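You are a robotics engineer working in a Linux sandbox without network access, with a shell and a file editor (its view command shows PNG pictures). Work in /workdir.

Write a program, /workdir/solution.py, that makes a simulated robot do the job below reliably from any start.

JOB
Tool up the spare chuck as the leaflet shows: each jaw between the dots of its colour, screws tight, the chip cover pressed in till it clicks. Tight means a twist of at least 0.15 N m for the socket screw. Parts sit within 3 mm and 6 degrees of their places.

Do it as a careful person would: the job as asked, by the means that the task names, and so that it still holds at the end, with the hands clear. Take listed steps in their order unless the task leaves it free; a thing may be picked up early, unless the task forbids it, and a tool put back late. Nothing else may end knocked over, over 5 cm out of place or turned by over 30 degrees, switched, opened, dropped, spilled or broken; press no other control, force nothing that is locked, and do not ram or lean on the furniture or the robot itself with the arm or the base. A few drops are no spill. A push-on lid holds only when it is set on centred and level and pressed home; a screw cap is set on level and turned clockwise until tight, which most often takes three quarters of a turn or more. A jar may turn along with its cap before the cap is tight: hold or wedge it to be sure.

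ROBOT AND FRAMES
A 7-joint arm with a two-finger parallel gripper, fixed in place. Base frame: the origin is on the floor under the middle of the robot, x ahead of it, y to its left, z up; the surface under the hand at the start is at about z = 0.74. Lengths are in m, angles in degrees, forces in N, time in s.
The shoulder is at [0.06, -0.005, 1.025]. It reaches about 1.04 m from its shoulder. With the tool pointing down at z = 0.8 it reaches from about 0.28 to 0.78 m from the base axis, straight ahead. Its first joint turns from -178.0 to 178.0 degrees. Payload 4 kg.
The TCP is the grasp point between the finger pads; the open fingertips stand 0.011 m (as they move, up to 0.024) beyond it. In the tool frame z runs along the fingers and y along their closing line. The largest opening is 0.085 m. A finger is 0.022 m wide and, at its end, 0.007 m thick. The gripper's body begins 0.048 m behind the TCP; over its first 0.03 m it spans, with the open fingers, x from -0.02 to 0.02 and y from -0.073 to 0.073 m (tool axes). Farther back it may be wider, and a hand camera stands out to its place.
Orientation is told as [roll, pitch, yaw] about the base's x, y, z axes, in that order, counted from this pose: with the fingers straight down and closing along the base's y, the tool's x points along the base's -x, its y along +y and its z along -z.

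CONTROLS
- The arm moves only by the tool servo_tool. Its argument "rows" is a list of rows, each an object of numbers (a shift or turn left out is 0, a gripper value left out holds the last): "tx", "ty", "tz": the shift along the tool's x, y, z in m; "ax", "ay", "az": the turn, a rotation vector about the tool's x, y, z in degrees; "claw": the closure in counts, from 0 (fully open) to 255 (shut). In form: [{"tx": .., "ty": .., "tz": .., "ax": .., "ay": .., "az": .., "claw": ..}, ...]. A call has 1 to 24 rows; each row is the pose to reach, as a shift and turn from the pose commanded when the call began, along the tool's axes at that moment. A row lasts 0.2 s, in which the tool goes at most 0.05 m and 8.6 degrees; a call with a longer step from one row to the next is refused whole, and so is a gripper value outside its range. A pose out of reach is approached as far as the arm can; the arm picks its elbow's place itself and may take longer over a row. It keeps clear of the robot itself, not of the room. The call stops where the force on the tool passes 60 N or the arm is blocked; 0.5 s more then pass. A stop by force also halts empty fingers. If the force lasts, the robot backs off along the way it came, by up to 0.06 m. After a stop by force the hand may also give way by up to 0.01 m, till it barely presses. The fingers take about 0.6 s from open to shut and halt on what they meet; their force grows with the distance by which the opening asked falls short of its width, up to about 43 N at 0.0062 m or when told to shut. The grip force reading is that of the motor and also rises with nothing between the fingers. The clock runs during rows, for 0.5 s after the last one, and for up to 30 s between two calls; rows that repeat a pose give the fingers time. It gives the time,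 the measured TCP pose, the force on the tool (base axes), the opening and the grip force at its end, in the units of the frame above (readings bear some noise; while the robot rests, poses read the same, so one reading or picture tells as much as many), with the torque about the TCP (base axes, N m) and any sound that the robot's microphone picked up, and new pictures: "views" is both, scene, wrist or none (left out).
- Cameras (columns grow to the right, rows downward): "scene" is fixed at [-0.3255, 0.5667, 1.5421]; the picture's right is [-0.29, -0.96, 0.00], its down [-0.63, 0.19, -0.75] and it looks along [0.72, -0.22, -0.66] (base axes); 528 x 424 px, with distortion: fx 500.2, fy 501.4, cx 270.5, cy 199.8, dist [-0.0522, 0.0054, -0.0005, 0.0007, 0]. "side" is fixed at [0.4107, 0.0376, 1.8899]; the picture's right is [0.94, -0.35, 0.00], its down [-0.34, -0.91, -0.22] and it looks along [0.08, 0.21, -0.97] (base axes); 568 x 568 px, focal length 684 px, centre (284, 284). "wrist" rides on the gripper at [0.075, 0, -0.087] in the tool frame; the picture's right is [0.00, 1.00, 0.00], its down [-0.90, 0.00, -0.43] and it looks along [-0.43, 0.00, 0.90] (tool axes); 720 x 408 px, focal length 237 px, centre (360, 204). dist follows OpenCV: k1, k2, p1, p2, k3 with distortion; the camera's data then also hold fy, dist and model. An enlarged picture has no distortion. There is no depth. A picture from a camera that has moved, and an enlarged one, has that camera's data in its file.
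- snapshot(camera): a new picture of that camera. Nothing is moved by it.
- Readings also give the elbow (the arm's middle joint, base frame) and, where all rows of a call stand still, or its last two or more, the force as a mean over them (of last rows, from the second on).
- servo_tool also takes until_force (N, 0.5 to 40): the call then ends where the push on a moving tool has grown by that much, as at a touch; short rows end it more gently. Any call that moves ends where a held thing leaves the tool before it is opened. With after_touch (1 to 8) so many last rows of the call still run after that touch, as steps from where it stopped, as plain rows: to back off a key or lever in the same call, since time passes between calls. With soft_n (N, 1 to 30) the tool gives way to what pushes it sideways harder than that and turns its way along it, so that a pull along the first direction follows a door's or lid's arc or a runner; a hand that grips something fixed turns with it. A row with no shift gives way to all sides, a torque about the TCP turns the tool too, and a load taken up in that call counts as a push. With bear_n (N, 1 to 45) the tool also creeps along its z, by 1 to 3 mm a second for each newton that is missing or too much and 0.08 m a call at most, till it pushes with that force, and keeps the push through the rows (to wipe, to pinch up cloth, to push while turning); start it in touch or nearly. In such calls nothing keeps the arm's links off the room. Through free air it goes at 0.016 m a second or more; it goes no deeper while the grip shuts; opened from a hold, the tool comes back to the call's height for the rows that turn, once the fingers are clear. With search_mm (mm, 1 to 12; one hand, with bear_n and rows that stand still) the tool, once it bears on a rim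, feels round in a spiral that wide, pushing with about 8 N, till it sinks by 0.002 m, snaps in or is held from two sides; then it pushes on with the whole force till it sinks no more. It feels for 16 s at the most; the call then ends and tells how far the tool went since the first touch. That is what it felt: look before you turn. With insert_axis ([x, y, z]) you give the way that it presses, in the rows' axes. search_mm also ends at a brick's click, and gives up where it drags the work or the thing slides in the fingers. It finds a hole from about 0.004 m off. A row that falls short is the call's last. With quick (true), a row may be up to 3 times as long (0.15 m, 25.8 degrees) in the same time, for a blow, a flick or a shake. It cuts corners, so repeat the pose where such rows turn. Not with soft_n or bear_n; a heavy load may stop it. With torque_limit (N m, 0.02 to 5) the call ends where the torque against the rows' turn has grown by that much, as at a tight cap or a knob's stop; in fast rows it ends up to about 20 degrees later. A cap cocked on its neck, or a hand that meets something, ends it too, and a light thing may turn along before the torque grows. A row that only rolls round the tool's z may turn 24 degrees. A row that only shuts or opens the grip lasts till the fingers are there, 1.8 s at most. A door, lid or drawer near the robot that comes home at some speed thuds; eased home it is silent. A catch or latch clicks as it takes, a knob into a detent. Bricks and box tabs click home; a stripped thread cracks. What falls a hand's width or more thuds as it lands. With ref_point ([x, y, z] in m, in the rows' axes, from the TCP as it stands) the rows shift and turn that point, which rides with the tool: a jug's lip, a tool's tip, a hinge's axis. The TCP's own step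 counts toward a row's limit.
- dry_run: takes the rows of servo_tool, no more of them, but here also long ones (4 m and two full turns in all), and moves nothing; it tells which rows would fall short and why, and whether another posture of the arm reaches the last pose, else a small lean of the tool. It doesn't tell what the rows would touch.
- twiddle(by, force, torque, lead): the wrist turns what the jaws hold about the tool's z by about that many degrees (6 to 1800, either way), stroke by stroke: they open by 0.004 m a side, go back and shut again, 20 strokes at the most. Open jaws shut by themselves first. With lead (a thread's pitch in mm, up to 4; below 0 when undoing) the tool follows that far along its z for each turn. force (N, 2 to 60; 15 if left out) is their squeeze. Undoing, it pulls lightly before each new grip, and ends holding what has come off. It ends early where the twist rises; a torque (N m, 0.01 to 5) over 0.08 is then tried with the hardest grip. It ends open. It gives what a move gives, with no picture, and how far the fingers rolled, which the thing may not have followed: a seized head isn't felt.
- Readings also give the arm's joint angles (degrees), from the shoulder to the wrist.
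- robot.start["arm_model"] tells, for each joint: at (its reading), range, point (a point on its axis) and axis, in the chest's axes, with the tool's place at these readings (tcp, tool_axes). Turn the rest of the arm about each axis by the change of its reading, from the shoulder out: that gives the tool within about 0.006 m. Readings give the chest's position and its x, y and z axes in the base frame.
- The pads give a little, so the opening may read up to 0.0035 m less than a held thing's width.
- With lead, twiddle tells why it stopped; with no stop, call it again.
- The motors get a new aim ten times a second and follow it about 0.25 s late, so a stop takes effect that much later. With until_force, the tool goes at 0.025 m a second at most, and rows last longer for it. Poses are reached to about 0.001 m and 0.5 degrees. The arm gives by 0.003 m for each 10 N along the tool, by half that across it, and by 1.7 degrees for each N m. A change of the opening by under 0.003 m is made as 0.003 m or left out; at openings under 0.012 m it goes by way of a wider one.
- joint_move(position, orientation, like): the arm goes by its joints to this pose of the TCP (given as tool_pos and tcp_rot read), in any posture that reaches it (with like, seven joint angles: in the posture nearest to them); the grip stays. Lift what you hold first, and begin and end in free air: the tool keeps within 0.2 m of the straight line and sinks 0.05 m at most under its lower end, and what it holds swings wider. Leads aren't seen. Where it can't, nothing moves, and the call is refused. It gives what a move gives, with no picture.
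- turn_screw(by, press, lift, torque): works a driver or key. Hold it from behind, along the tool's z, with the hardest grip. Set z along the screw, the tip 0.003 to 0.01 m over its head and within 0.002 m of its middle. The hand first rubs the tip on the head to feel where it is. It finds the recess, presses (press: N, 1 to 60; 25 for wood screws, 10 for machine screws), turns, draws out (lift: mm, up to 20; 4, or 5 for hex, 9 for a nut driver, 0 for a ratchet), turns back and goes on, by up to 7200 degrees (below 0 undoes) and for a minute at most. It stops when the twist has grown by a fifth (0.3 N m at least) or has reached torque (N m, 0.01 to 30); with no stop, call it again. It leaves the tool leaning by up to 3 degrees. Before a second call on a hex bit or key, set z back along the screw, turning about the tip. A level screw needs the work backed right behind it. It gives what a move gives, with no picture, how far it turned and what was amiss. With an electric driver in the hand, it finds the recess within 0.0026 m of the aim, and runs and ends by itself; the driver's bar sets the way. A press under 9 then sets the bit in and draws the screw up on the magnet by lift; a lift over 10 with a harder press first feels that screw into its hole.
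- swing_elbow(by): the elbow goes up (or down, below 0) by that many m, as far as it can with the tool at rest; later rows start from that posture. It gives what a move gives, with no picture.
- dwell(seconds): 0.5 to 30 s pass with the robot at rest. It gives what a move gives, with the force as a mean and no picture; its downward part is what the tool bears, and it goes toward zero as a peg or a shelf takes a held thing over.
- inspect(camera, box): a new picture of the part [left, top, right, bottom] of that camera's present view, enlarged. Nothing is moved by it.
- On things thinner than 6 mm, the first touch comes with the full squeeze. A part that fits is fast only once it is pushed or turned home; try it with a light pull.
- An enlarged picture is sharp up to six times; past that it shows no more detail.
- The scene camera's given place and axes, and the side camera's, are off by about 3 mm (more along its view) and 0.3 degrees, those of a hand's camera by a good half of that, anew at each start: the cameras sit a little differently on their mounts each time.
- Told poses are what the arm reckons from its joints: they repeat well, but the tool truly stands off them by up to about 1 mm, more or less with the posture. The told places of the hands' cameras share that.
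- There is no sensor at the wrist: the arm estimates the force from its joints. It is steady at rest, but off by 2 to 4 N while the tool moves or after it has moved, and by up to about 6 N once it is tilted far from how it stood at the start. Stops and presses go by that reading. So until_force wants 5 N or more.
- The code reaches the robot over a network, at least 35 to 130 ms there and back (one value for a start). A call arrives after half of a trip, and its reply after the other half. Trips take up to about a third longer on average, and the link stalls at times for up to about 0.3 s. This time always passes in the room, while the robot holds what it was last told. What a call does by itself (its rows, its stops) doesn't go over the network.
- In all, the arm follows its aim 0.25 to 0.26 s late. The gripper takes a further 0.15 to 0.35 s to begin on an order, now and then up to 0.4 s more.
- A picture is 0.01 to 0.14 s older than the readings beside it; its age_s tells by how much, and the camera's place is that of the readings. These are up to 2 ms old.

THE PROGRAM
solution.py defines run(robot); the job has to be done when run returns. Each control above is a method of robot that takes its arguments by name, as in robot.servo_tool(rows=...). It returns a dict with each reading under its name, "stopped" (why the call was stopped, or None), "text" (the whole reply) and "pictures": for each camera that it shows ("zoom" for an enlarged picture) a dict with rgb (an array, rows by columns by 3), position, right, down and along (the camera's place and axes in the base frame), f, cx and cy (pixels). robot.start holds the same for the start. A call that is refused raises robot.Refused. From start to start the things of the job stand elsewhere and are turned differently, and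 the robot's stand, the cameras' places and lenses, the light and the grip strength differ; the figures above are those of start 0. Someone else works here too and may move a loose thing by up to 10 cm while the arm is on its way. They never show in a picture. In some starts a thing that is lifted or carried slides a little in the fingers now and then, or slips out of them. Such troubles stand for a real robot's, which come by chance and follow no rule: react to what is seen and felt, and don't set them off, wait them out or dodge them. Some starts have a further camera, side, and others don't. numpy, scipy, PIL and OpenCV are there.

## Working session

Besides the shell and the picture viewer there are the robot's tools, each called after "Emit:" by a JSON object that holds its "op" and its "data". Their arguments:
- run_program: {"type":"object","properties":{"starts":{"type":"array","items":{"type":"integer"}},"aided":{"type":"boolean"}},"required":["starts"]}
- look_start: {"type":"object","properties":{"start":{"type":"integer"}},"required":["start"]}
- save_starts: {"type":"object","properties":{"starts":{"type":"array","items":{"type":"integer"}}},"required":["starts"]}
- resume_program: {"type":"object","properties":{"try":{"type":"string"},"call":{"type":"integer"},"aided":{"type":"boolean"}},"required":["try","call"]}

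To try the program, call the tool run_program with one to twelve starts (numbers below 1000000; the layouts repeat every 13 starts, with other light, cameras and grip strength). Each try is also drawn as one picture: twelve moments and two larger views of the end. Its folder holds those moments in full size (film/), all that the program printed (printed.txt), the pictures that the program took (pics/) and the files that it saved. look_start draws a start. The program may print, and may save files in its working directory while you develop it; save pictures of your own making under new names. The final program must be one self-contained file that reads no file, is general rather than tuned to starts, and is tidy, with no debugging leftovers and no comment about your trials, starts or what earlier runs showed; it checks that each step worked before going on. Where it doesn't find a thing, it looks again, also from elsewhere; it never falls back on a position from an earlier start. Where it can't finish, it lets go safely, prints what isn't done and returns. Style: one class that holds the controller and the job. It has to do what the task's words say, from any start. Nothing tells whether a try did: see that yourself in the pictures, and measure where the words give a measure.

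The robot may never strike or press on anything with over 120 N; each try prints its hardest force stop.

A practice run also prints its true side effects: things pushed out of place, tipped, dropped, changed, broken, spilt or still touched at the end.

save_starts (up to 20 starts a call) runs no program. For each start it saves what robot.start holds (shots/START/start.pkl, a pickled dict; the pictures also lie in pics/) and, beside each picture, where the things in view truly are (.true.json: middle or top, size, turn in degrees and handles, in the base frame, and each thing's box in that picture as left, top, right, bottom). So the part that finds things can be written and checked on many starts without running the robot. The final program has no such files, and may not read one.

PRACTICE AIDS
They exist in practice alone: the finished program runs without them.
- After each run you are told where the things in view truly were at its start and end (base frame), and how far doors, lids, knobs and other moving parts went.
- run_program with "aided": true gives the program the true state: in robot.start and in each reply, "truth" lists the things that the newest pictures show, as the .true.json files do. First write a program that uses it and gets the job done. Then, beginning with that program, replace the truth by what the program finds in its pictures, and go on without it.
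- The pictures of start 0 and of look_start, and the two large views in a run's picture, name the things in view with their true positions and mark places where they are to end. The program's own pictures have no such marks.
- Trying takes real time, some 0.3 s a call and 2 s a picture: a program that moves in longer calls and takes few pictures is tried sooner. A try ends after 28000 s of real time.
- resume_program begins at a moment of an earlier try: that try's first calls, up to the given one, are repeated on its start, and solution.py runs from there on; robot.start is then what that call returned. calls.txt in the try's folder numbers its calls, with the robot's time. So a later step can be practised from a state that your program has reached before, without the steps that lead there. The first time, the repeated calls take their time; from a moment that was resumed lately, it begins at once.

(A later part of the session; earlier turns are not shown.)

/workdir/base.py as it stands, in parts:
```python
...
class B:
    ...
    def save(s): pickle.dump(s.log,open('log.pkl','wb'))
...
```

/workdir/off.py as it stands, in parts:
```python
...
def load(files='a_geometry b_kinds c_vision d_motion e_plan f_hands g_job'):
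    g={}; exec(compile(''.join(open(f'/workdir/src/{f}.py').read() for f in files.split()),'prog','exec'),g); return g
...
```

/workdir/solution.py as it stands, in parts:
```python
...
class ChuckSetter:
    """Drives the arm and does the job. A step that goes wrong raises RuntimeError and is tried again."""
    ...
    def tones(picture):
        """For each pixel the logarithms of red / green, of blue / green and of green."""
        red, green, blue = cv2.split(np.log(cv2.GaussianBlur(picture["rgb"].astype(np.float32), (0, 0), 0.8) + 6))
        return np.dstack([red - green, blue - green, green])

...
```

```bash
cd /workdir && cat src/f_hands.py src/g_job.py
```

```text
    # ------------------------------------------------------------ picking up

    def choose(self, step):
        """The grasp for the handiest loose part for a step; looks first for one that has gone missing."""
        if step.kind in self.missing or not self.stock(step.kind):
            self.search(step.kind, self.missing.pop(step.kind, None))
        parts = sorted(self.stock(step.kind), key=lambda part: (not part.rough, -part.score))[:4]
        handy = [part for part in parts if not part.rough
                 and sum(norm(tool[:3, 3] - middle(part)) < 0.04 for tool in self.failed) % 3 < 2]
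        for part in parts:
            if plan := (None if part.rough else self.best_plan(handy, step.at)) or self.rescue(part):
                return plan
            handy = [other for other in handy if other is not part]
            self.miss(part, middle(part))
        step.failures += 2
        raise RuntimeError("it cannot be taken as it lies" if parts else "it was not found")

    def fetch(self, step):
        """Looks closely at a part, grips it and lifts it. Returns the pose to which it is to be brought."""
        plan, sightings = self.choose(step), 0
        for _ in range(5):
            part, point = plan.part, middle(plan.part)
            self.go(plan.tool @ pose((0, 0, -0.08)), plan.opening)
            if part.rough or sightings == 2:
                return self.grip(plan)
            view = self.look(point, 0.055)
            seen = [other for other in self.review([view]) if other.kind == step.kind]
            if all(norm(middle(other) - point) > 0.02 for other in seen):
                seen = [part] if self.track(view, part, 0.22, 0.6) else []
            if not seen:
                self.failed.append(plan.tool)
                self.miss(part, point)
            plan = self.best_plan(seen, step.at, point)
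            if plan is None:
                plan, sightings = self.choose(step), 0
                continue
            move = inv(self.tool) @ plan.tool
            sightings = sightings + 1 if norm(middle(plan.part) - point) < 0.02 else 0
            if sightings and norm(move[:2, 3]) < 0.02 and norm(turn_of(move)) < 25:
                return self.grip(plan)
        raise RuntimeError("it could not be seen well enough to take it")

    def grip(self, plan):
        """Comes down on a part, with a last look on the way, shuts the fingers on it and lifts it."""
        part, above = plan.part, plan.tool @ pose((0, 0, -0.065))
        hold = inv(plan.tool) @ part.at
        self.follow([above], opening=plan.opening)
        self.follow([plan.tool @ pose((0, 0, -0.03))], 0.005, until_force=12)
        if not part.rough and not self.track(self.look(middle(part), part.form.radius + 0.012), part, 0.15, 0.3):
            self.back_out(plan, above, "it is no longer where it was")
        self.follow([part.at @ inv(hold)], 0.005, until_force=12)
        if self.tool[2, 3] - (part.at @ inv(hold))[2, 3] > 0.003:
            self.back_out(plan, above, "the fingers do not get round it")
        self.ease()
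        width = self.set_fingers(0)
        if not (0.005 if part.rough else plan.width - 0.0045) < width < plan.width + 0.0025:
            self.back_out(plan, above, "the fingers did not get hold of it")
        part.hold = shifted(hold, (inv(self.tool) @ part.at - hold)[:3, 3] * (1, 0, 1))
        part.width, part.spot = width if part.rough else plan.width, plan.spot
        self.held = part
        self.loose = [other for other in self.loose if other is not part]
        self.follow([shifted(self.tool, 0.035 * UP)], 0.012)
        self.check_hold()
        return plan.place

    def back_out(self, plan, above, reason):
        """Gives a pick up."""
        self.set_fingers(plan.opening)
        self.follow([above])
        self.failed.append(plan.tool)
        self.miss(plan.part, middle(plan.part))
        raise RuntimeError(reason)

    def check_hold(self):
        """Raises if the held part has left the fingers, and notes where to look for it."""
        if self.held is not None and self.reply["opening"] < (0.003 if self.held.rough else self.held.width - 0.0055):
            self.miss(self.held, self.tool[:3, 3])
            self.held = None
            raise RuntimeError("it slipped out of the fingers")

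    # ------------------------------------------------------------ putting in

    def measure_hold(self):
        """Sees how the held part really sits in the fingers: as it was taken, or slid down in them."""
        part, blockers = self.held, self.obstacles(loose=False)
        at = self.tool @ part.hold
        view = self.look(apply(at, part.form.middle), 0.7 * part.form.radius + 0.016)
        x, _, z = -(UP + at[:3, :3] @ part.at[2, :3]) @ self.tool[:3, :3]  # the mean of down then and now
        axes, fits = self.tool @ pose(apply(part.hold, part.spot), pitch=heading((z, x))), []
        for slide, doubt in ((0, 0), (0.0025, 0.04), (0.005, 0.06)):
            shift = slide * axes[:3, 2]
            slid, share = self.fit([view], part.form, shifted(at, shift), (0.45, 0.3, 0.9, 0.5, 1.5, 0.5),
                                   shifted(axes, shift), blockers)
            fits.append((slid, share - doubt))
        at, share = max(fits, key=lambda fit: fit[1])
        if share > 0.2:
            part.hold = inv(self.tool) @ at

    def measure_seat(self, place):
        """A seat in the chuck or the holder as the camera sees it from here, which takes the arm's errors out."""
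        part = self.held
        form, at, slack = CHUCK, self.chuck, (0.7, 0.7, 0.2, 0, 0, 0.2)
        if not self.on_chuck(place):
            form, at, slack = HOLDER, next(at for form, at in self.fixtures if form is HOLDER), (2, 2, 0, 0, 0, 1)
        view = self.look(place[:3, 3] + 0.01 * UP, 0.06)
        blockers = [(other.form, other.at) for other in self.fitted()] + [(part.form, self.tool @ part.hold)]
        seen, share = self.fit([view], form, at, slack, pose(place[:3, 3]), blockers)
        return seen @ inv(at) @ place if share > 0.2 else place

    def aim(self, place):
        """The tool pose at which the held part is let go at a place; a round part keeps its turn."""
        part = self.held
        if KINDS[part.kind].same is ANY_YAW:
            place = place @ pose(yaw=turn_of(inv(place) @ self.tool @ part.hold)[2])
        return shifted(place @ inv(part.hold), UP * self.release_room(part, place, part.hold, part.width)[1])

    def is_down(self, place, drop):
        """Whether the held part has come down to where it may be let go."""
        part = self.held
        self.check_hold()
        if (self.tool @ part.hold - place)[2, 3] > drop + 0.003:
            self.measure_hold()
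        slack = 0.004 if part.form is COVER else 0.003
        return (self.tool @ part.hold - place)[2, 3] < max(drop + slack, KINDS[part.kind].drop * MM)

    def lower(self, place, drop):
        """Lowers the held part till it is down or catches; true if it is down."""
        self.ease()
        height = (self.tool @ self.held.hold - place)[2, 3]
        self.follow([shifted(self.tool, (drop - height) * UP)], 0.004, until_force=8)
        return self.is_down(place, drop)

    def insert(self, place):
        """Brings the held part over its seat and slides it in, feeling for the hole if it catches."""
        part = self.held
        stroke = KINDS[part.kind].stroke * MM
        self.go(shifted(place @ inv(part.hold), (stroke + 0.018) * UP))
        self.measure_hold()
        place = self.measure_seat(place)
        goal = self.aim(place)
        drop = (goal @ part.hold - place)[2, 3]
        above, tip = shifted(goal, (stroke - drop + 0.003) * UP), part.hold[:3, 3].copy()
        self.align(above, tip)
        if self.lower(place, drop) or self.lower(place, drop):
            return
        if lean(self.tool) < 20:
            for search in ({}, {"search_mm": 4}, {"search_mm": 4}):
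                self.ease()
                self.bear(10, 8, **search)
                if search:
                    self.slacken()
                if self.is_down(place, drop):
                    return
        else:  # the arm's own search goes by a force reading that is poor with the hand tilted
            for turn in (0, 180, 90, 270):
                self.follow([shifted(self.tool, (above - self.tool)[2, 3] * UP)])
                self.align(shifted(above, 1.5 * MM * along(heading(above[:3, 0]) + turn)), tip)
                if self.lower(place, drop):
                    return
        raise RuntimeError("it does not go in")

    def set_down(self, place):
        """Puts the held part on the bench or into the holder, to take it anew."""
        if self.held.form is SCREW and self.holder_hole(place[:3, 3], 2 * MM) is not None:
            self.insert(place)
        else:
            self.go(shifted(place @ inv(self.held.hold), 0.025 * UP))
            if not self.held.rough:
                self.measure_hold()
            goal = self.aim(place)
            self.follow([shifted(goal, 0.008 * UP)], 0.01, until_force=12)
            self.follow([shifted(self.tool, (goal - self.tool)[2, 3] * UP)], 0.003, until_force=6)
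            self.check_hold()
        part = self.let_go()
        part.at = place
        self.loose.append(part)
        self.failed = [tool for tool in self.failed if norm(tool[:3, 3] - middle(part)) > 0.04]
        topples = all(abs(resting(part.form, *rest)[2, 2] - place[2, 2]) > 0.1 for rest in KINDS[part.kind].rests)
        if part.rough or topples:
            self.miss(part, middle(part))

    def press_home(self):
        """Presses the held cover down until it has clicked, and not popped out since."""
        for force in (30, 36, 42):
            self.bear(force, 15)
            if any(sound in self.heard.rpartition("pop")[2] for sound in ("snap", "click")):
                return
        raise RuntimeError("it did not click")

    def let_go(self):
        """Opens the fingers a little and lifts them off the part, which is returned."""
        part, self.held = self.held, None
        self.ease()
        self.set_fingers(part.width + 0.005)
        self.follow([shifted(self.tool, 0.04 * UP)], 0.015)
        return part

    def fit_part(self, step):
        """Takes a part of the step's kind, puts it into its seat and sees that it sits; or lays it down handier."""
        place = self.fetch(step)
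        if not self.on_chuck(place):
            step.failures += 0.3
            fallen = self.on_chuck(self.held.at)
            self.set_down(place)
            if fallen:
                self.audit()
            return
        self.insert(place)
        if step.form is COVER:
            self.press_home()
        self.let_go()
        if not self.sits(step):
            self.miss(step, middle(step))
            raise RuntimeError("it does not sit in its place")
        step.placed = True

    # ------------------------------------------------------------ tightening

    def work_head(self, grip, *moves):
        """One call round a screw's head. A move is an angle to turn to, or "open" or "shut" for the fingers."""
        angles, claws = [], {}
        for move in moves:
            if move in ("open", "shut"):
                claws[len(angles)] = claw(HEAD_ROOM if move == "open" else 0)
                angles.append(grip.angle)
            else:
                angles += list(np.linspace(grip.angle, move, int(abs(move - grip.angle) / 20) + 2)[1:])
                grip.angle = move
        poses = [grip.axis @ pose(grip.height * MM * UP, yaw=angle) @ grip.hand for angle in angles]
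        if self.send(poses, claws, self.commanded, quick=True)["stopped"] and self.reply["opening"] > 0.005:
            raise RuntimeError("turning was stopped: " + self.reply["stopped"])
        return self.reply["ft_torque"][2]

    def twist(self, grip, height, stagger):
        """The most twist that a screw's head meets in a stroke; a mean over several, as the reading is rough."""
        self.work_head(grip, "open")
        grip.height, twists = height, []
        for _ in range(6):
            idle = self.work_head(grip, "open", SWING)
            stroke = [self.work_head(grip, "shut", 45 + stagger - SWING)]
            stroke += [self.work_head(grip, rest + stagger - SWING) for rest in (30, 15, 0)]
            if self.reply["opening"] < 0.005:  # the fingers have slid off the head
                return 0.0
            twists.append(np.array(stroke) - idle)
        return np.mean(twists, 0).max()

    def tighten(self, screw):
        """Runs a screw down with the fingers, in short strokes beside the jaw's step, until it is tight."""
        grip = Record(axis=screw.station @ pose((0.066, 0, 0.028 + fingertip(0.013))), height=2.2, angle=0)
        grip.hand = min((pose((0.0045, 0, 0), yaw=yaw) @ TOOL_DOWN for yaw in (0, 180)),
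                        key=lambda hand: abs(self.joints(grip.axis @ hand)[0][0, 6]))
        tool = shifted(grip.axis @ grip.hand, grip.height * MM * UP)
        self.go(shifted(tool, 0.03 * UP), HEAD_ROOM + 0.002)
        self.align(shifted(tool, 0.016 * UP), inv(grip.hand)[:3, 3])
        self.follow([shifted(self.tool, UP * (tool - self.tool)[2, 3])], 0.004, until_force=12)
        if (self.tool - tool)[2, 3] > 0.002:
            raise RuntimeError("the fingers do not get round the screw's head")
        self.commanded = tool
        for _ in range(13):
            self.work_head(grip, *["open", SWING, "shut", -SWING] * 3)
        screw.doubtful = not any(self.twist(grip, *way) >= TIGHT + margin for *way, margin in TWIST_TRIES)
        self.work_head(grip, "open", 0)
        self.follow([shifted(self.tool, 0.035 * UP)], 0.015)
        if not self.sits(screw, [THREAD]):
            raise RuntimeError("the screw's head does not lie on the jaw")

    # ------------------------------------------------------------ checking and searching

    def fitted(self):
        return [step for step in self.steps if step.placed]

    def stock(self, kind):
        return [part for part in self.loose if part.kind == kind]

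    def miss(self, part, point):
        """Notes that a part has to be looked for round a point."""
        self.loose = [other for other in self.loose if other is not part]
        self.missing[part.kind] = point.copy()

    def shows(self, step, views, depths=None):
        """Whether these pictures show a step's part in its seat; a screw may be just entered or run down."""
        blockers = [(CHUCK, self.chuck)] + [(other.form, other.at) for other in self.fitted() if other is not step]
        for depth in depths or ([0, THREAD] if step.form is SCREW else [0]):
            seat = shifted(step.at, -depth * UP)
            at, share = self.fit(views, step.form, seat, (1.2, 1.2, 0, 0, 0, 1.5), blockers=blockers)
            if (share > 0.2 and norm(apply(at - seat, step.form.middle)) < 0.002
                    and self.colour_share(views, step, at, blockers) > 0.8):
                return True
        return False

    def sits(self, step, depths=None):
        """Looks from above, if need be from several sides, whether a step's part is in its seat."""
        yaw = self.yaw()
        for turn in (0, 70, -70):
            self.view_from(middle(step), 0.1, yaw + turn, 0.01)
            if self.shows(step, [self.look(middle(step), 0.7 * step.form.radius + 0.018)], depths):
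                return True
        return False

    def audit(self):
        """Checks whether the part last in hand has fallen into its seat, and that all that was fitted still sits."""
        views = self.circle_chuck()
        step = next((step for step in self.steps if not step.done), None)
        if step and not step.placed:
            if step.form is not COVER and self.shows(step, views) and self.sits(step):
                step.placed = True
                self.missing.pop(step.kind, None)
            elif any(self.on_chuck(part.at) for part in self.strays(step.kind, views)):
                self.missing[step.kind] = middle(step)
                return  # it may hide others, so they are checked when it has been taken off
        for step in self.fitted():
            covered = step.form is KEY and any(jaw.form is JAW and jaw.station is step.station for jaw in self.fitted())
            if not covered and not self.shows(step, views) and not self.sits(step):
                step.placed = step.done = False
                self.miss(step, middle(step))

    def lacking(self, kind):
        """How many parts of a kind are still needed beyond those whose place is known."""
        return sum(step.kind == kind and not step.placed for step in self.steps) - len(self.stock(kind))

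    def comb(self, enough):
        """Sweeps the bench again, on one arc after another, until enough is found. Returns the pictures."""
        centre, pictures = heading(self.chuck[:3, 3] - self.shoulder), []
        for radius in (0.5, 0.62, 0.43):
            if not enough():
                views = self.sweep(centre + np.arange(-64, 65, 16) + 80 * (0.58 - radius), radius)
                self.review(views)
                pictures += views
        return pictures

    def search(self, kind, point):
        """Looks for a part of this kind: round the point where it was last, on the chuck and all over the bench."""
        target = max(0, self.lacking(kind) - 1)
        looks = [self.circle_chuck]
        if point is not None:
            looks.insert(int(norm((point - self.chuck[:3, 3])[:2]) < 0.15), lambda: self.circle_point(point))
        for take in looks:
            views = take()
            if take == self.circle_chuck:
                self.loose += self.strays(kind, views)
            self.review(views)
            if self.lacking(kind) <= target:
                return
        for spot in self.suspects(kind, self.comb(lambda: self.lacking(kind) <= target))[:4]:
            if self.lacking(kind) > target:
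                self.review(views := self.circle_point(spot))
            if self.lacking(kind) > target:
                self.loose += self.fit_anyhow(kind, views, [spot])

    # ------------------------------------------------------------ the job

    def list_steps(self):
        """The parts to fit, in the leaflet's order; of three alike, the one with the farthest seat comes first."""
        stations = {colour: self.chuck @ pose(yaw=angle) for colour, angle in self.stations.items()}
        groups = [[("chip cover", "chip cover", self.chuck)]]
        groups += [[(f"{word} ({colour})", f"{colour} jaw" if word == "jaw" else word, station)
                    for colour, station in stations.items()] for word in ("jaw key", "jaw", "screw", "stop post")]
        for group in groups:
            steps = [Record(name=name, kind=kind, form=KINDS[kind].form, station=station, placed=False, done=False,
                            doubtful=False, at=station @ KINDS[kind].seat, failures=0) for name, kind, station in group]
            self.steps += sorted(steps, key=lambda step: -norm(step.at[:3, 3] - self.shoulder))

    def do(self, step):
        if not step.placed:
            self.fit_part(step)
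        if step.placed and step.form is SCREW:
            self.tighten(step)
        step.done = step.placed

    def get_clear(self):
        """Frees the hand: lowers a held part onto what is under it, lets go and rises."""
        if self.held is not None:
            self.follow([shifted(self.tool, UP * (self.bench - self.tool[2, 3]))], 0.005, until_force=8)
            self.miss(self.held, self.tool[:3, 3])
            self.let_go()
        elif self.reply["grip_force"] > 10:
            self.set_fingers(self.reply["opening"] + 0.007)
        self.follow([self.within_reach(shifted(self.tool, 0.03 * UP))], 0.015)

    def recover(self):
        """After a mishap: puts a held part back, gets the hand clear and checks the chuck if it was near."""
        near = self.steps and norm((self.tool - self.chuck)[:2, 3]) < 0.15
        if self.held is not None:
            try:
                self.follow([self.within_reach(shifted(self.tool, 0.03 * UP))], 0.012)
                self.check_hold()
                self.set_down(self.held.at)
            except RuntimeError as trouble:
                print(f"putting it back: {trouble}")
        self.get_clear()
        if near:
            self.audit()

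    def work(self):
        """Does the steps in order, each again if it goes wrong, and checks the whole at the end."""
        start, check = (Record(name=name, failures=0) for name in ("finding the chuck", "the last check"))
        step, troubled, checked = start, False, False
        while step.failures < 9 and not checked:
            try:
                if troubled:
                    self.recover()
                    troubled = False
                step = next((step for step in self.steps if not step.done), check if self.steps else start)
                if step is start:
                    self.survey()
                    self.list_steps()
                    self.comb(lambda: max(map(self.lacking, KINDS)) <= 0)
                elif step is check:
                    self.audit()
                    checked = all(step.done for step in self.steps)
                    check.failures += 3
                else:
                    self.do(step)
            except (RuntimeError, self.robot.Refused) as trouble:
                print(f"{step.name}: {trouble}")
                step.failures, troubled = step.failures + 1, True
        self.get_clear()
        undone = [step.name for step in self.steps if not step.done] if self.steps else [start.name]
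        undone += [f"{step.name} is in, but was not felt to be tight" for step in self.steps if step.doubtful]
        print("Not done: " + ", ".join(undone) if undone else "The chuck is tooled up.")


def run(robot):
    ChuckSetter(robot).work()
```

```bash
cd /workdir && cat > x1.py <<'EOF'
import pickle, glob, os, numpy as np, cv2, json
import solution as S
rows=[]
for d in sorted(glob.glob('shots/*'), key=lambda d:int(os.path.basename(d))):
    n=int(os.path.basename(d))
    try: st=pickle.load(open(d+'/start.pkl','rb'))
    except Exception as e: print(n,e); continue
    w=st['pictures']['wrist']
    t=S.ChuckSetter.tones(w).reshape(-1,3)
    warm=t[:,0]-t[:,1]
    sel=warm>=np.percentile(warm,80)
    wood=np.median(t[sel],axis=0)
    g=w['rgb'].astype(np.float32)
    gg=g[...,1]
    hp=gg-cv2.GaussianBlur(gg,(0,0),1.5)
    tt=S.ChuckSetter.tones(w)
    woody=(np.abs(tt[...,:2]-wood[:2])<(0.08,0.11)).all(2)
    woody=cv2.erode(woody.astype(np.uint8),np.ones((7,7)))>0
    noise=1.48*np.median(np.abs(hp[woody])) if woody.any() else -1
    s1=cv2.GaussianBlur(gg,(0,0),0.7); s2=cv2.GaussianBlur(gg,(0,0),2.5)
    g1=np.hypot(*np.gradient(s1)); g2=np.hypot(*np.gradient(s2))
    m=g2>np.percentile(g2,99)
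    sharp=np.percentile(g1[m],95)/np.percentile(g2[m],95)
    clip=(g.max(2)>=254)[woody].mean() if woody.any() else -1
    rows.append((n,*wood,noise,sharp,woody.mean(),clip,w['f'],noise/np.exp(wood[2])))
R=np.array(rows)
np.save('x1.npy',R)
names='n u v light noise sharp woodshare clip f relnoise'.split()
for j in range(1,len(names)):
    o=np.argsort(R[:,j])
    print(names[j],'median %.3f'%np.median(R[:,j]),'low',[(int(R[i,0]),round(R[i,j],3)) for i in o[:4]],'high',[(int(R[i,0]),round(R[i,j],3)) for i in o[::-1][:4]])
for nm,val in (('u-v',R[:,1]-R[:,2]),('u+v',R[:,1]+R[:,2])):
    o=np.argsort(val)
    print(nm,'median %.3f'%np.median(val),'low',[(int(R[i,0]),round(val[i],3)) for i in o[:4]],'high',[(int(R[i,0]),round(val[i],3)) for i in o[::-1][:4]])
EOF
python3 x1.py
```

```text
u median 0.295 low [(745, np.float64(0.161)), (3095, np.float64(0.187)), (3011, np.float64(0.192)), (3037, np.float64(0.22))] high [(3074, np.float64(0.42)), (3116, np.float64(0.413)), (3013, np.float64(0.411)), (610, np.float64(0.363))]
v median -0.432 low [(3013, np.float64(-0.539)), (3116, np.float64(-0.532)), (3074, np.float64(-0.519)), (3052, np.float64(-0.515))] high [(3055, np.float64(-0.337)), (3011, np.float64(-0.347)), (612, np.float64(-0.357)), (3114, np.float64(-0.362))]
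light median 4.823 low [(3082, np.float64(4.376)), (2012, np.float64(4.542)), (3017, np.float64(4.576)), (2005, np.float64(4.579))] high [(3027, np.float64(5.301)), (26, np.float64(5.15)), (2013, np.float64(5.094)), (3060, np.float64(5.093))]
noise median 3.552 low [(3017, np.float64(1.905)), (4, np.float64(2.05)), (3048, np.float64(2.054)), (2006, np.float64(2.166))] high [(3027, np.float64(7.079)), (3102, np.float64(5.937)), (3060, np.float64(5.909)), (3114, np.float64(5.901))]
sharp median 2.571 low [(619, np.float64(1.914)), (3059, np.float64(1.971)), (3058, np.float64(1.999)), (3045, np.float64(2.029))] high [(3052, np.float64(3.307)), (20, np.float64(3.179)), (2004, np.float64(3.179)), (2016, np.float64(3.104))]
woodshare median 0.281 low [(3027, np.float64(0.104)), (3114, np.float64(0.139)), (3011, np.float64(0.159)), (20, np.float64(0.161))] high [(604, np.float64(0.506)), (3059, np.float64(0.497)), (3072, np.float64(0.482)), (3048, np.float64(0.481))]
clip median 0.000 low [(0, np.float64(0.0)), (1, np.float64(0.0)), (2, np.float64(0.0)), (3, np.float64(0.0))] high [(3027, np.float64(0.434)), (26, np.float64(0.09)), (3060, np.float64(0.011)), (3035, np.float64(0.009))]
f median 237.000 low [(0, np.float64(237.0)), (1, np.float64(237.0)), (2, np.float64(237.0)), (3, np.float64(237.0))] high [(999999, np.float64(237.0)), (54321, np.float64(237.0)), (3119, np.float64(237.0)), (3118, np.float64(237.0))]
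relnoise median 0.028 low [(3035, np.float64(0.017)), (2006, np.float64(0.018)), (3059, np.float64(0.019)), (3033, np.float64(0.019))] high [(3114, np.float64(0.044)), (3102, np.float64(0.043)), (3076, np.float64(0.042)), (8, np.float64(0.042))]
u-v median 0.729 low [(3011, np.float64(0.539)), (3095, np.float64(0.555)), (745, np.float64(0.557)), (3037, np.float64(0.599))] high [(3013, np.float64(0.95)), (3116, np.float64(0.945)), (3074, np.float64(0.939)), (3017, np.float64(0.865))]
u+v median -0.137 low [(745, np.float64(-0.234)), (3038, np.float64(-0.199)), (3047, np.float64(-0.188)), (3049, np.float64(-0.187))] high [(3081, np.float64(-0.068)), (3055, np.float64(-0.071)), (3012, np.float64(-0.072)), (2009, np.float64(-0.082))]
```

```bash
cd /workdir && cat build.py fails.py && cat src/z_dev.py | head -120
```

```text
"""build.py final | dev [notight] [code=...] [state=runs/X:call]"""
import sys,pickle
def records(path):
    with open(path,'rb') as f:
        while True:
            try: yield pickle.load(f)
            except EOFError: return
if __name__=='__main__':
    src=''.join(open(f'/workdir/src/{f}.py').read() for f in 'a_geometry b_kinds c_vision d_motion e_plan f_hands g_job'.split())
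    if sys.argv[1]=='dev':
        D={}
        for a in sys.argv[2:]:
            k,_,v=a.partition('='); D[k]=v or True
        if 'codefile' in D: D['code']=open(D.pop('codefile')).read()
        if 'state' in D:
            run,call=D['state'].split(':'); D['call']=int(call)
            st=[s for n,name,s in records(run+'/states.pkl') if n<=int(call)][-1]; D['state']=pickle.dumps(st)
            if 'vstate' in D:
                st=[e['state'] for e in records(run+'/views.pkl') if e['n']<=int(call)][-1]; D['state']=pickle.dumps(st)
            if 'bare' in D:
                import cv2
                B=[e for e in records((run if D['bare'] is True else D['bare'])+'/views.pkl') if e['n'] in st['bare']]
                D['bare']=pickle.dumps([dict(n=e['n'],tool=e['tool'],opening=e['opening'],pic=dict(e['pic'],png=cv2.imencode('.jpg',cv2.imdecode(e['pic']['png'],1),[1,96])[1])) for e in B])
        T='survey review choose grip insert press_home let_go sits do tighten recover set_down search audit strays rescue twist shows'.split()
        src+=open('/workdir/src/z_dev.py').read().replace('__DEV__',repr(D)).replace('__TRACED__',repr(T))
    compile(src,'s','exec'); open('/workdir/solution.py','w').write(src); print(len(src.split('\n')),'lines')
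import sys,glob,re
for d in sorted(glob.glob(f'/workdir/runs/{sys.argv[1]}*'),key=lambda d:int(d.split('start')[1].split('_')[0])):
    try: L=open(d+'/out.txt').read().split('\n')
    except FileNotFoundError: continue
    out=[]; last=None
    for l in L:
        if l[:4].strip().isdigit(): last=l[:4].strip()
        elif l and not l.startswith((' ','Trace')):
            if out and out[-1][1]==l[:90]: out[-1][0]+=','+last
            else: out.append([last,l[:90]])
    T=open(d+'/trace.txt').read()
    print(d.split('/')[-1],'searches',[l.split()[0] for l in T.split('\n') if 'search_mm' in l])
    for n,l in out: print('    ',n,l)


# ================================================================ development layer
import sys, pickle, time, traceback, os
np.set_printoptions(precision=4, suppress=True, linewidth=200)
DEV = __DEV__
FORMS = {id(v): k for k, v in list(globals().items()) if isinstance(v, Record) and hasattr(v, "planes")}


class Spy:
    def __init__(self, robot):
        self.inner, self.start, self.Refused, self.n, self.t = robot, robot.start, robot.Refused, DEV.get("call", 0), 0.0
        self.truth = robot.start.get("truth", [])
        self.log = open("trace.txt", "w", buffering=1)
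        self.peak = 0

    def __getattr__(self, name):
        def call(**kw):
            self.n += 1
            try:
                r = getattr(self.inner, name)(**kw)
            except self.Refused as e:
                print(self.n, name, "REFUSED", e, file=self.log)
                raise
            self.t = r.get("time", self.t)
            if r.get("truth"):
                self.truth = r["truth"]
            short = {k: (len(v) if k == "rows" else v) for k, v in kw.items() if k not in ("insert_axis", "like")}
            extra = [l for l in r.get("text", "").split("\n") if not l.startswith(("time", "tool_pos", "tcp_rot", "wrist_force", "ft_torque", "opening", "grip_force", "joint", "elbow", "chest", "truth"))]
            print(self.n, name, short, "t", r.get("time"), np.round(r.get("tool_pos", []), 4), np.round(r.get("tcp_rot", []), 1), "F", r.get("wrist_force"), "Tz", r.get("ft_torque", [0, 0, 0])[2], "op", r.get("opening"), "g", r.get("grip_force"), "STOP " + str(r["stopped"]) if r.get("stopped") else "", " ".join(extra)[:200] if name != "inspect" else "", "q", np.round(r.get("joint angles", [])).astype(int), file=self.log)
            return r
        return call


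def short(a):
    if isinstance(a, np.ndarray):
        if a.shape == (4, 4):
            return "<%s %s>" % (np.round(a[:3, 3], 4), np.round(Rotation.from_matrix(a[:3, :3]).as_euler("xyz", degrees=True), 1))
        return str(np.round(a, 4))
    if isinstance(a, Record):
        if hasattr(a, "planes"):
            return FORMS.get(id(a), "?")
        if hasattr(a, "name"):
            return a.name
        if hasattr(a, "kind"):
            return "%s@%s/l%d/s%.2f" % (a.kind, np.round(middle(a), 4), lean(a.at), getattr(a, "score", 0))
        if hasattr(a, "tool") and hasattr(a, "part"):
            return "plan(%s cost %.0f tilt %.0f open %.3f tool %s)" % (short(a.part), a.cost, lean(a.tool), a.opening, short(a.tool))
        return "view"
    if isinstance(a, (list, tuple)):
        return "[" + ", ".join(short(x) for x in a) + "]"
    return "%.3f" % a if isinstance(a, (float, np.floating)) else str(a)


class Dev(ChuckSetter):
    depth = 0

    def say(self, *a):
        print("%4d %6.1f %s" % (self.robot.n, self.robot.t, "  " * self.depth), *a)

    def picture(self, box):
        reply = self.robot.inspect(camera="wrist", box=[int(side) for side in box])
        pic = reply["pictures"]["zoom"]
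        view = self.develop(pic, self.tool, self.reply["opening"])
        view.rgb, view.n = pic["rgb"], self.robot.n
        small = {k: v for k, v in pic.items() if k != "rgb"}
        small["png"] = cv2.imencode(".png", pic["rgb"])[1]
        with open("views.pkl", "ab") as f:
            pickle.dump(dict(n=view.n, pic=small, tool=self.tool, opening=self.reply["opening"], mount=self.mount, truth=self.robot.truth,
                             who=[fr.name for fr in traceback.extract_stack() if fr.name != "outer"][-6:-1], state=self.state()), f)
        return view

    def draw(self, view, things, tag, blockers=()):
        im = view.rgb[..., ::-1].copy()
        for form, at in things:
            for u, w in self.project(view, self.outline(view, form, at, blockers)[0]):
                cv2.circle(im, (int(u * 16), int(w * 16)), 14, (0, 255, 0), -1, cv2.LINE_AA, 4)
        os.makedirs("ov", exist_ok=True)
        cv2.imwrite("ov/%04d_%s.jpg" % (view.n, tag), im)

    def fit(self, views, form, guess, slack, axes=None, blockers=(), calibrate=False):
        at, share = super().fit(views, form, guess, slack, axes, blockers, calibrate)
        who = sys._getframe(1).f_code.co_name
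        if who not in ("confirm", "<listcomp>", "<genexpr>", "best_fit", "spot_chuck"):
            ax = pose(apply(guess, form.middle)) if axes is None else axes
            move = inv(ax) @ at @ inv(guess) @ ax
            self.say("fit", who, FORMS.get(id(form)), "share %.2f" % share, "mm", np.round(move[:3, 3] * 1000, 2), "deg", np.round(turn_of(move), 2))
            self.draw(views[0], [(form, at)], who + "_" + FORMS.get(id(form), ""), blockers)
        return at, share

    def detect(self, view):
        parts = super().detect(view)
        self.draw(view, [(p.form, p.at) for p in parts], "detect")
        return parts

    def state(self):
        def pack(p):
            return None if p is None else dict(vars(p), form=FORMS.get(id(p.form), p.form))
        d = {k: v for k, v in vars(self).items() if k not in ("robot", "reply", "tool", "depth", "bare_views")}
        d["bare"] = [v.n for v in self.bare_views]
        for k in ("steps", "loose"):
            d[k] = [pack(p) for p in d[k]]
        d["held"] = pack(d["held"])
        d["fixtures"] = [(FORMS[id(f)], at) for f, at in d["fixtures"]]
        return d

    def restore(self, d):
        def unpack(p):
            return None if p is None else Record(**{"rough": False, **p, "form": globals()[p["form"]] if isinstance(p["form"], str) else p["form"]})
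        d = dict(d)
        d.pop("bare")
        for k in ("steps", "loose"):
            d[k] = [unpack(p) for p in d[k]]
        d["held"] = unpack(d["held"])
        d["fixtures"] = [(globals()[f], at) for f, at in d["fixtures"]]
        vars(self).update(d)
        for e in pickle.loads(DEV["bare"]) if DEV.get("bare") else []:
            self.bare_views.append(self.develop(dict(e["pic"], rgb=cv2.imdecode(e["pic"]["png"], 1)), e["tool"], e["opening"]))
            self.bare_views[-1].n = e["n"]
```

```bash
cd /workdir && python3 - <<'EOF'
import pickle,numpy as np,cv2
ims=[]
for n in (745,3095,3011,3074,3116,3013,3027,3082,3114,3102,619,3059):
    st=pickle.load(open(f'shots/{n}/start.pkl','rb'))
    im=st['pictures']['wrist']['rgb'][...,::-1].copy()
    im=cv2.resize(im,(480,272),interpolation=cv2.INTER_AREA)
    cv2.putText(im,str(n),(5,20),0,0.7,(0,255,0),2)
    ims.append(im)
cv2.imwrite('pics/x.jpg',np.vstack([np.hstack(ims[i:i+3]) for i in range(0,12,3)]))
EOF
python3 build.py dev
```

```text
1859 lines
```

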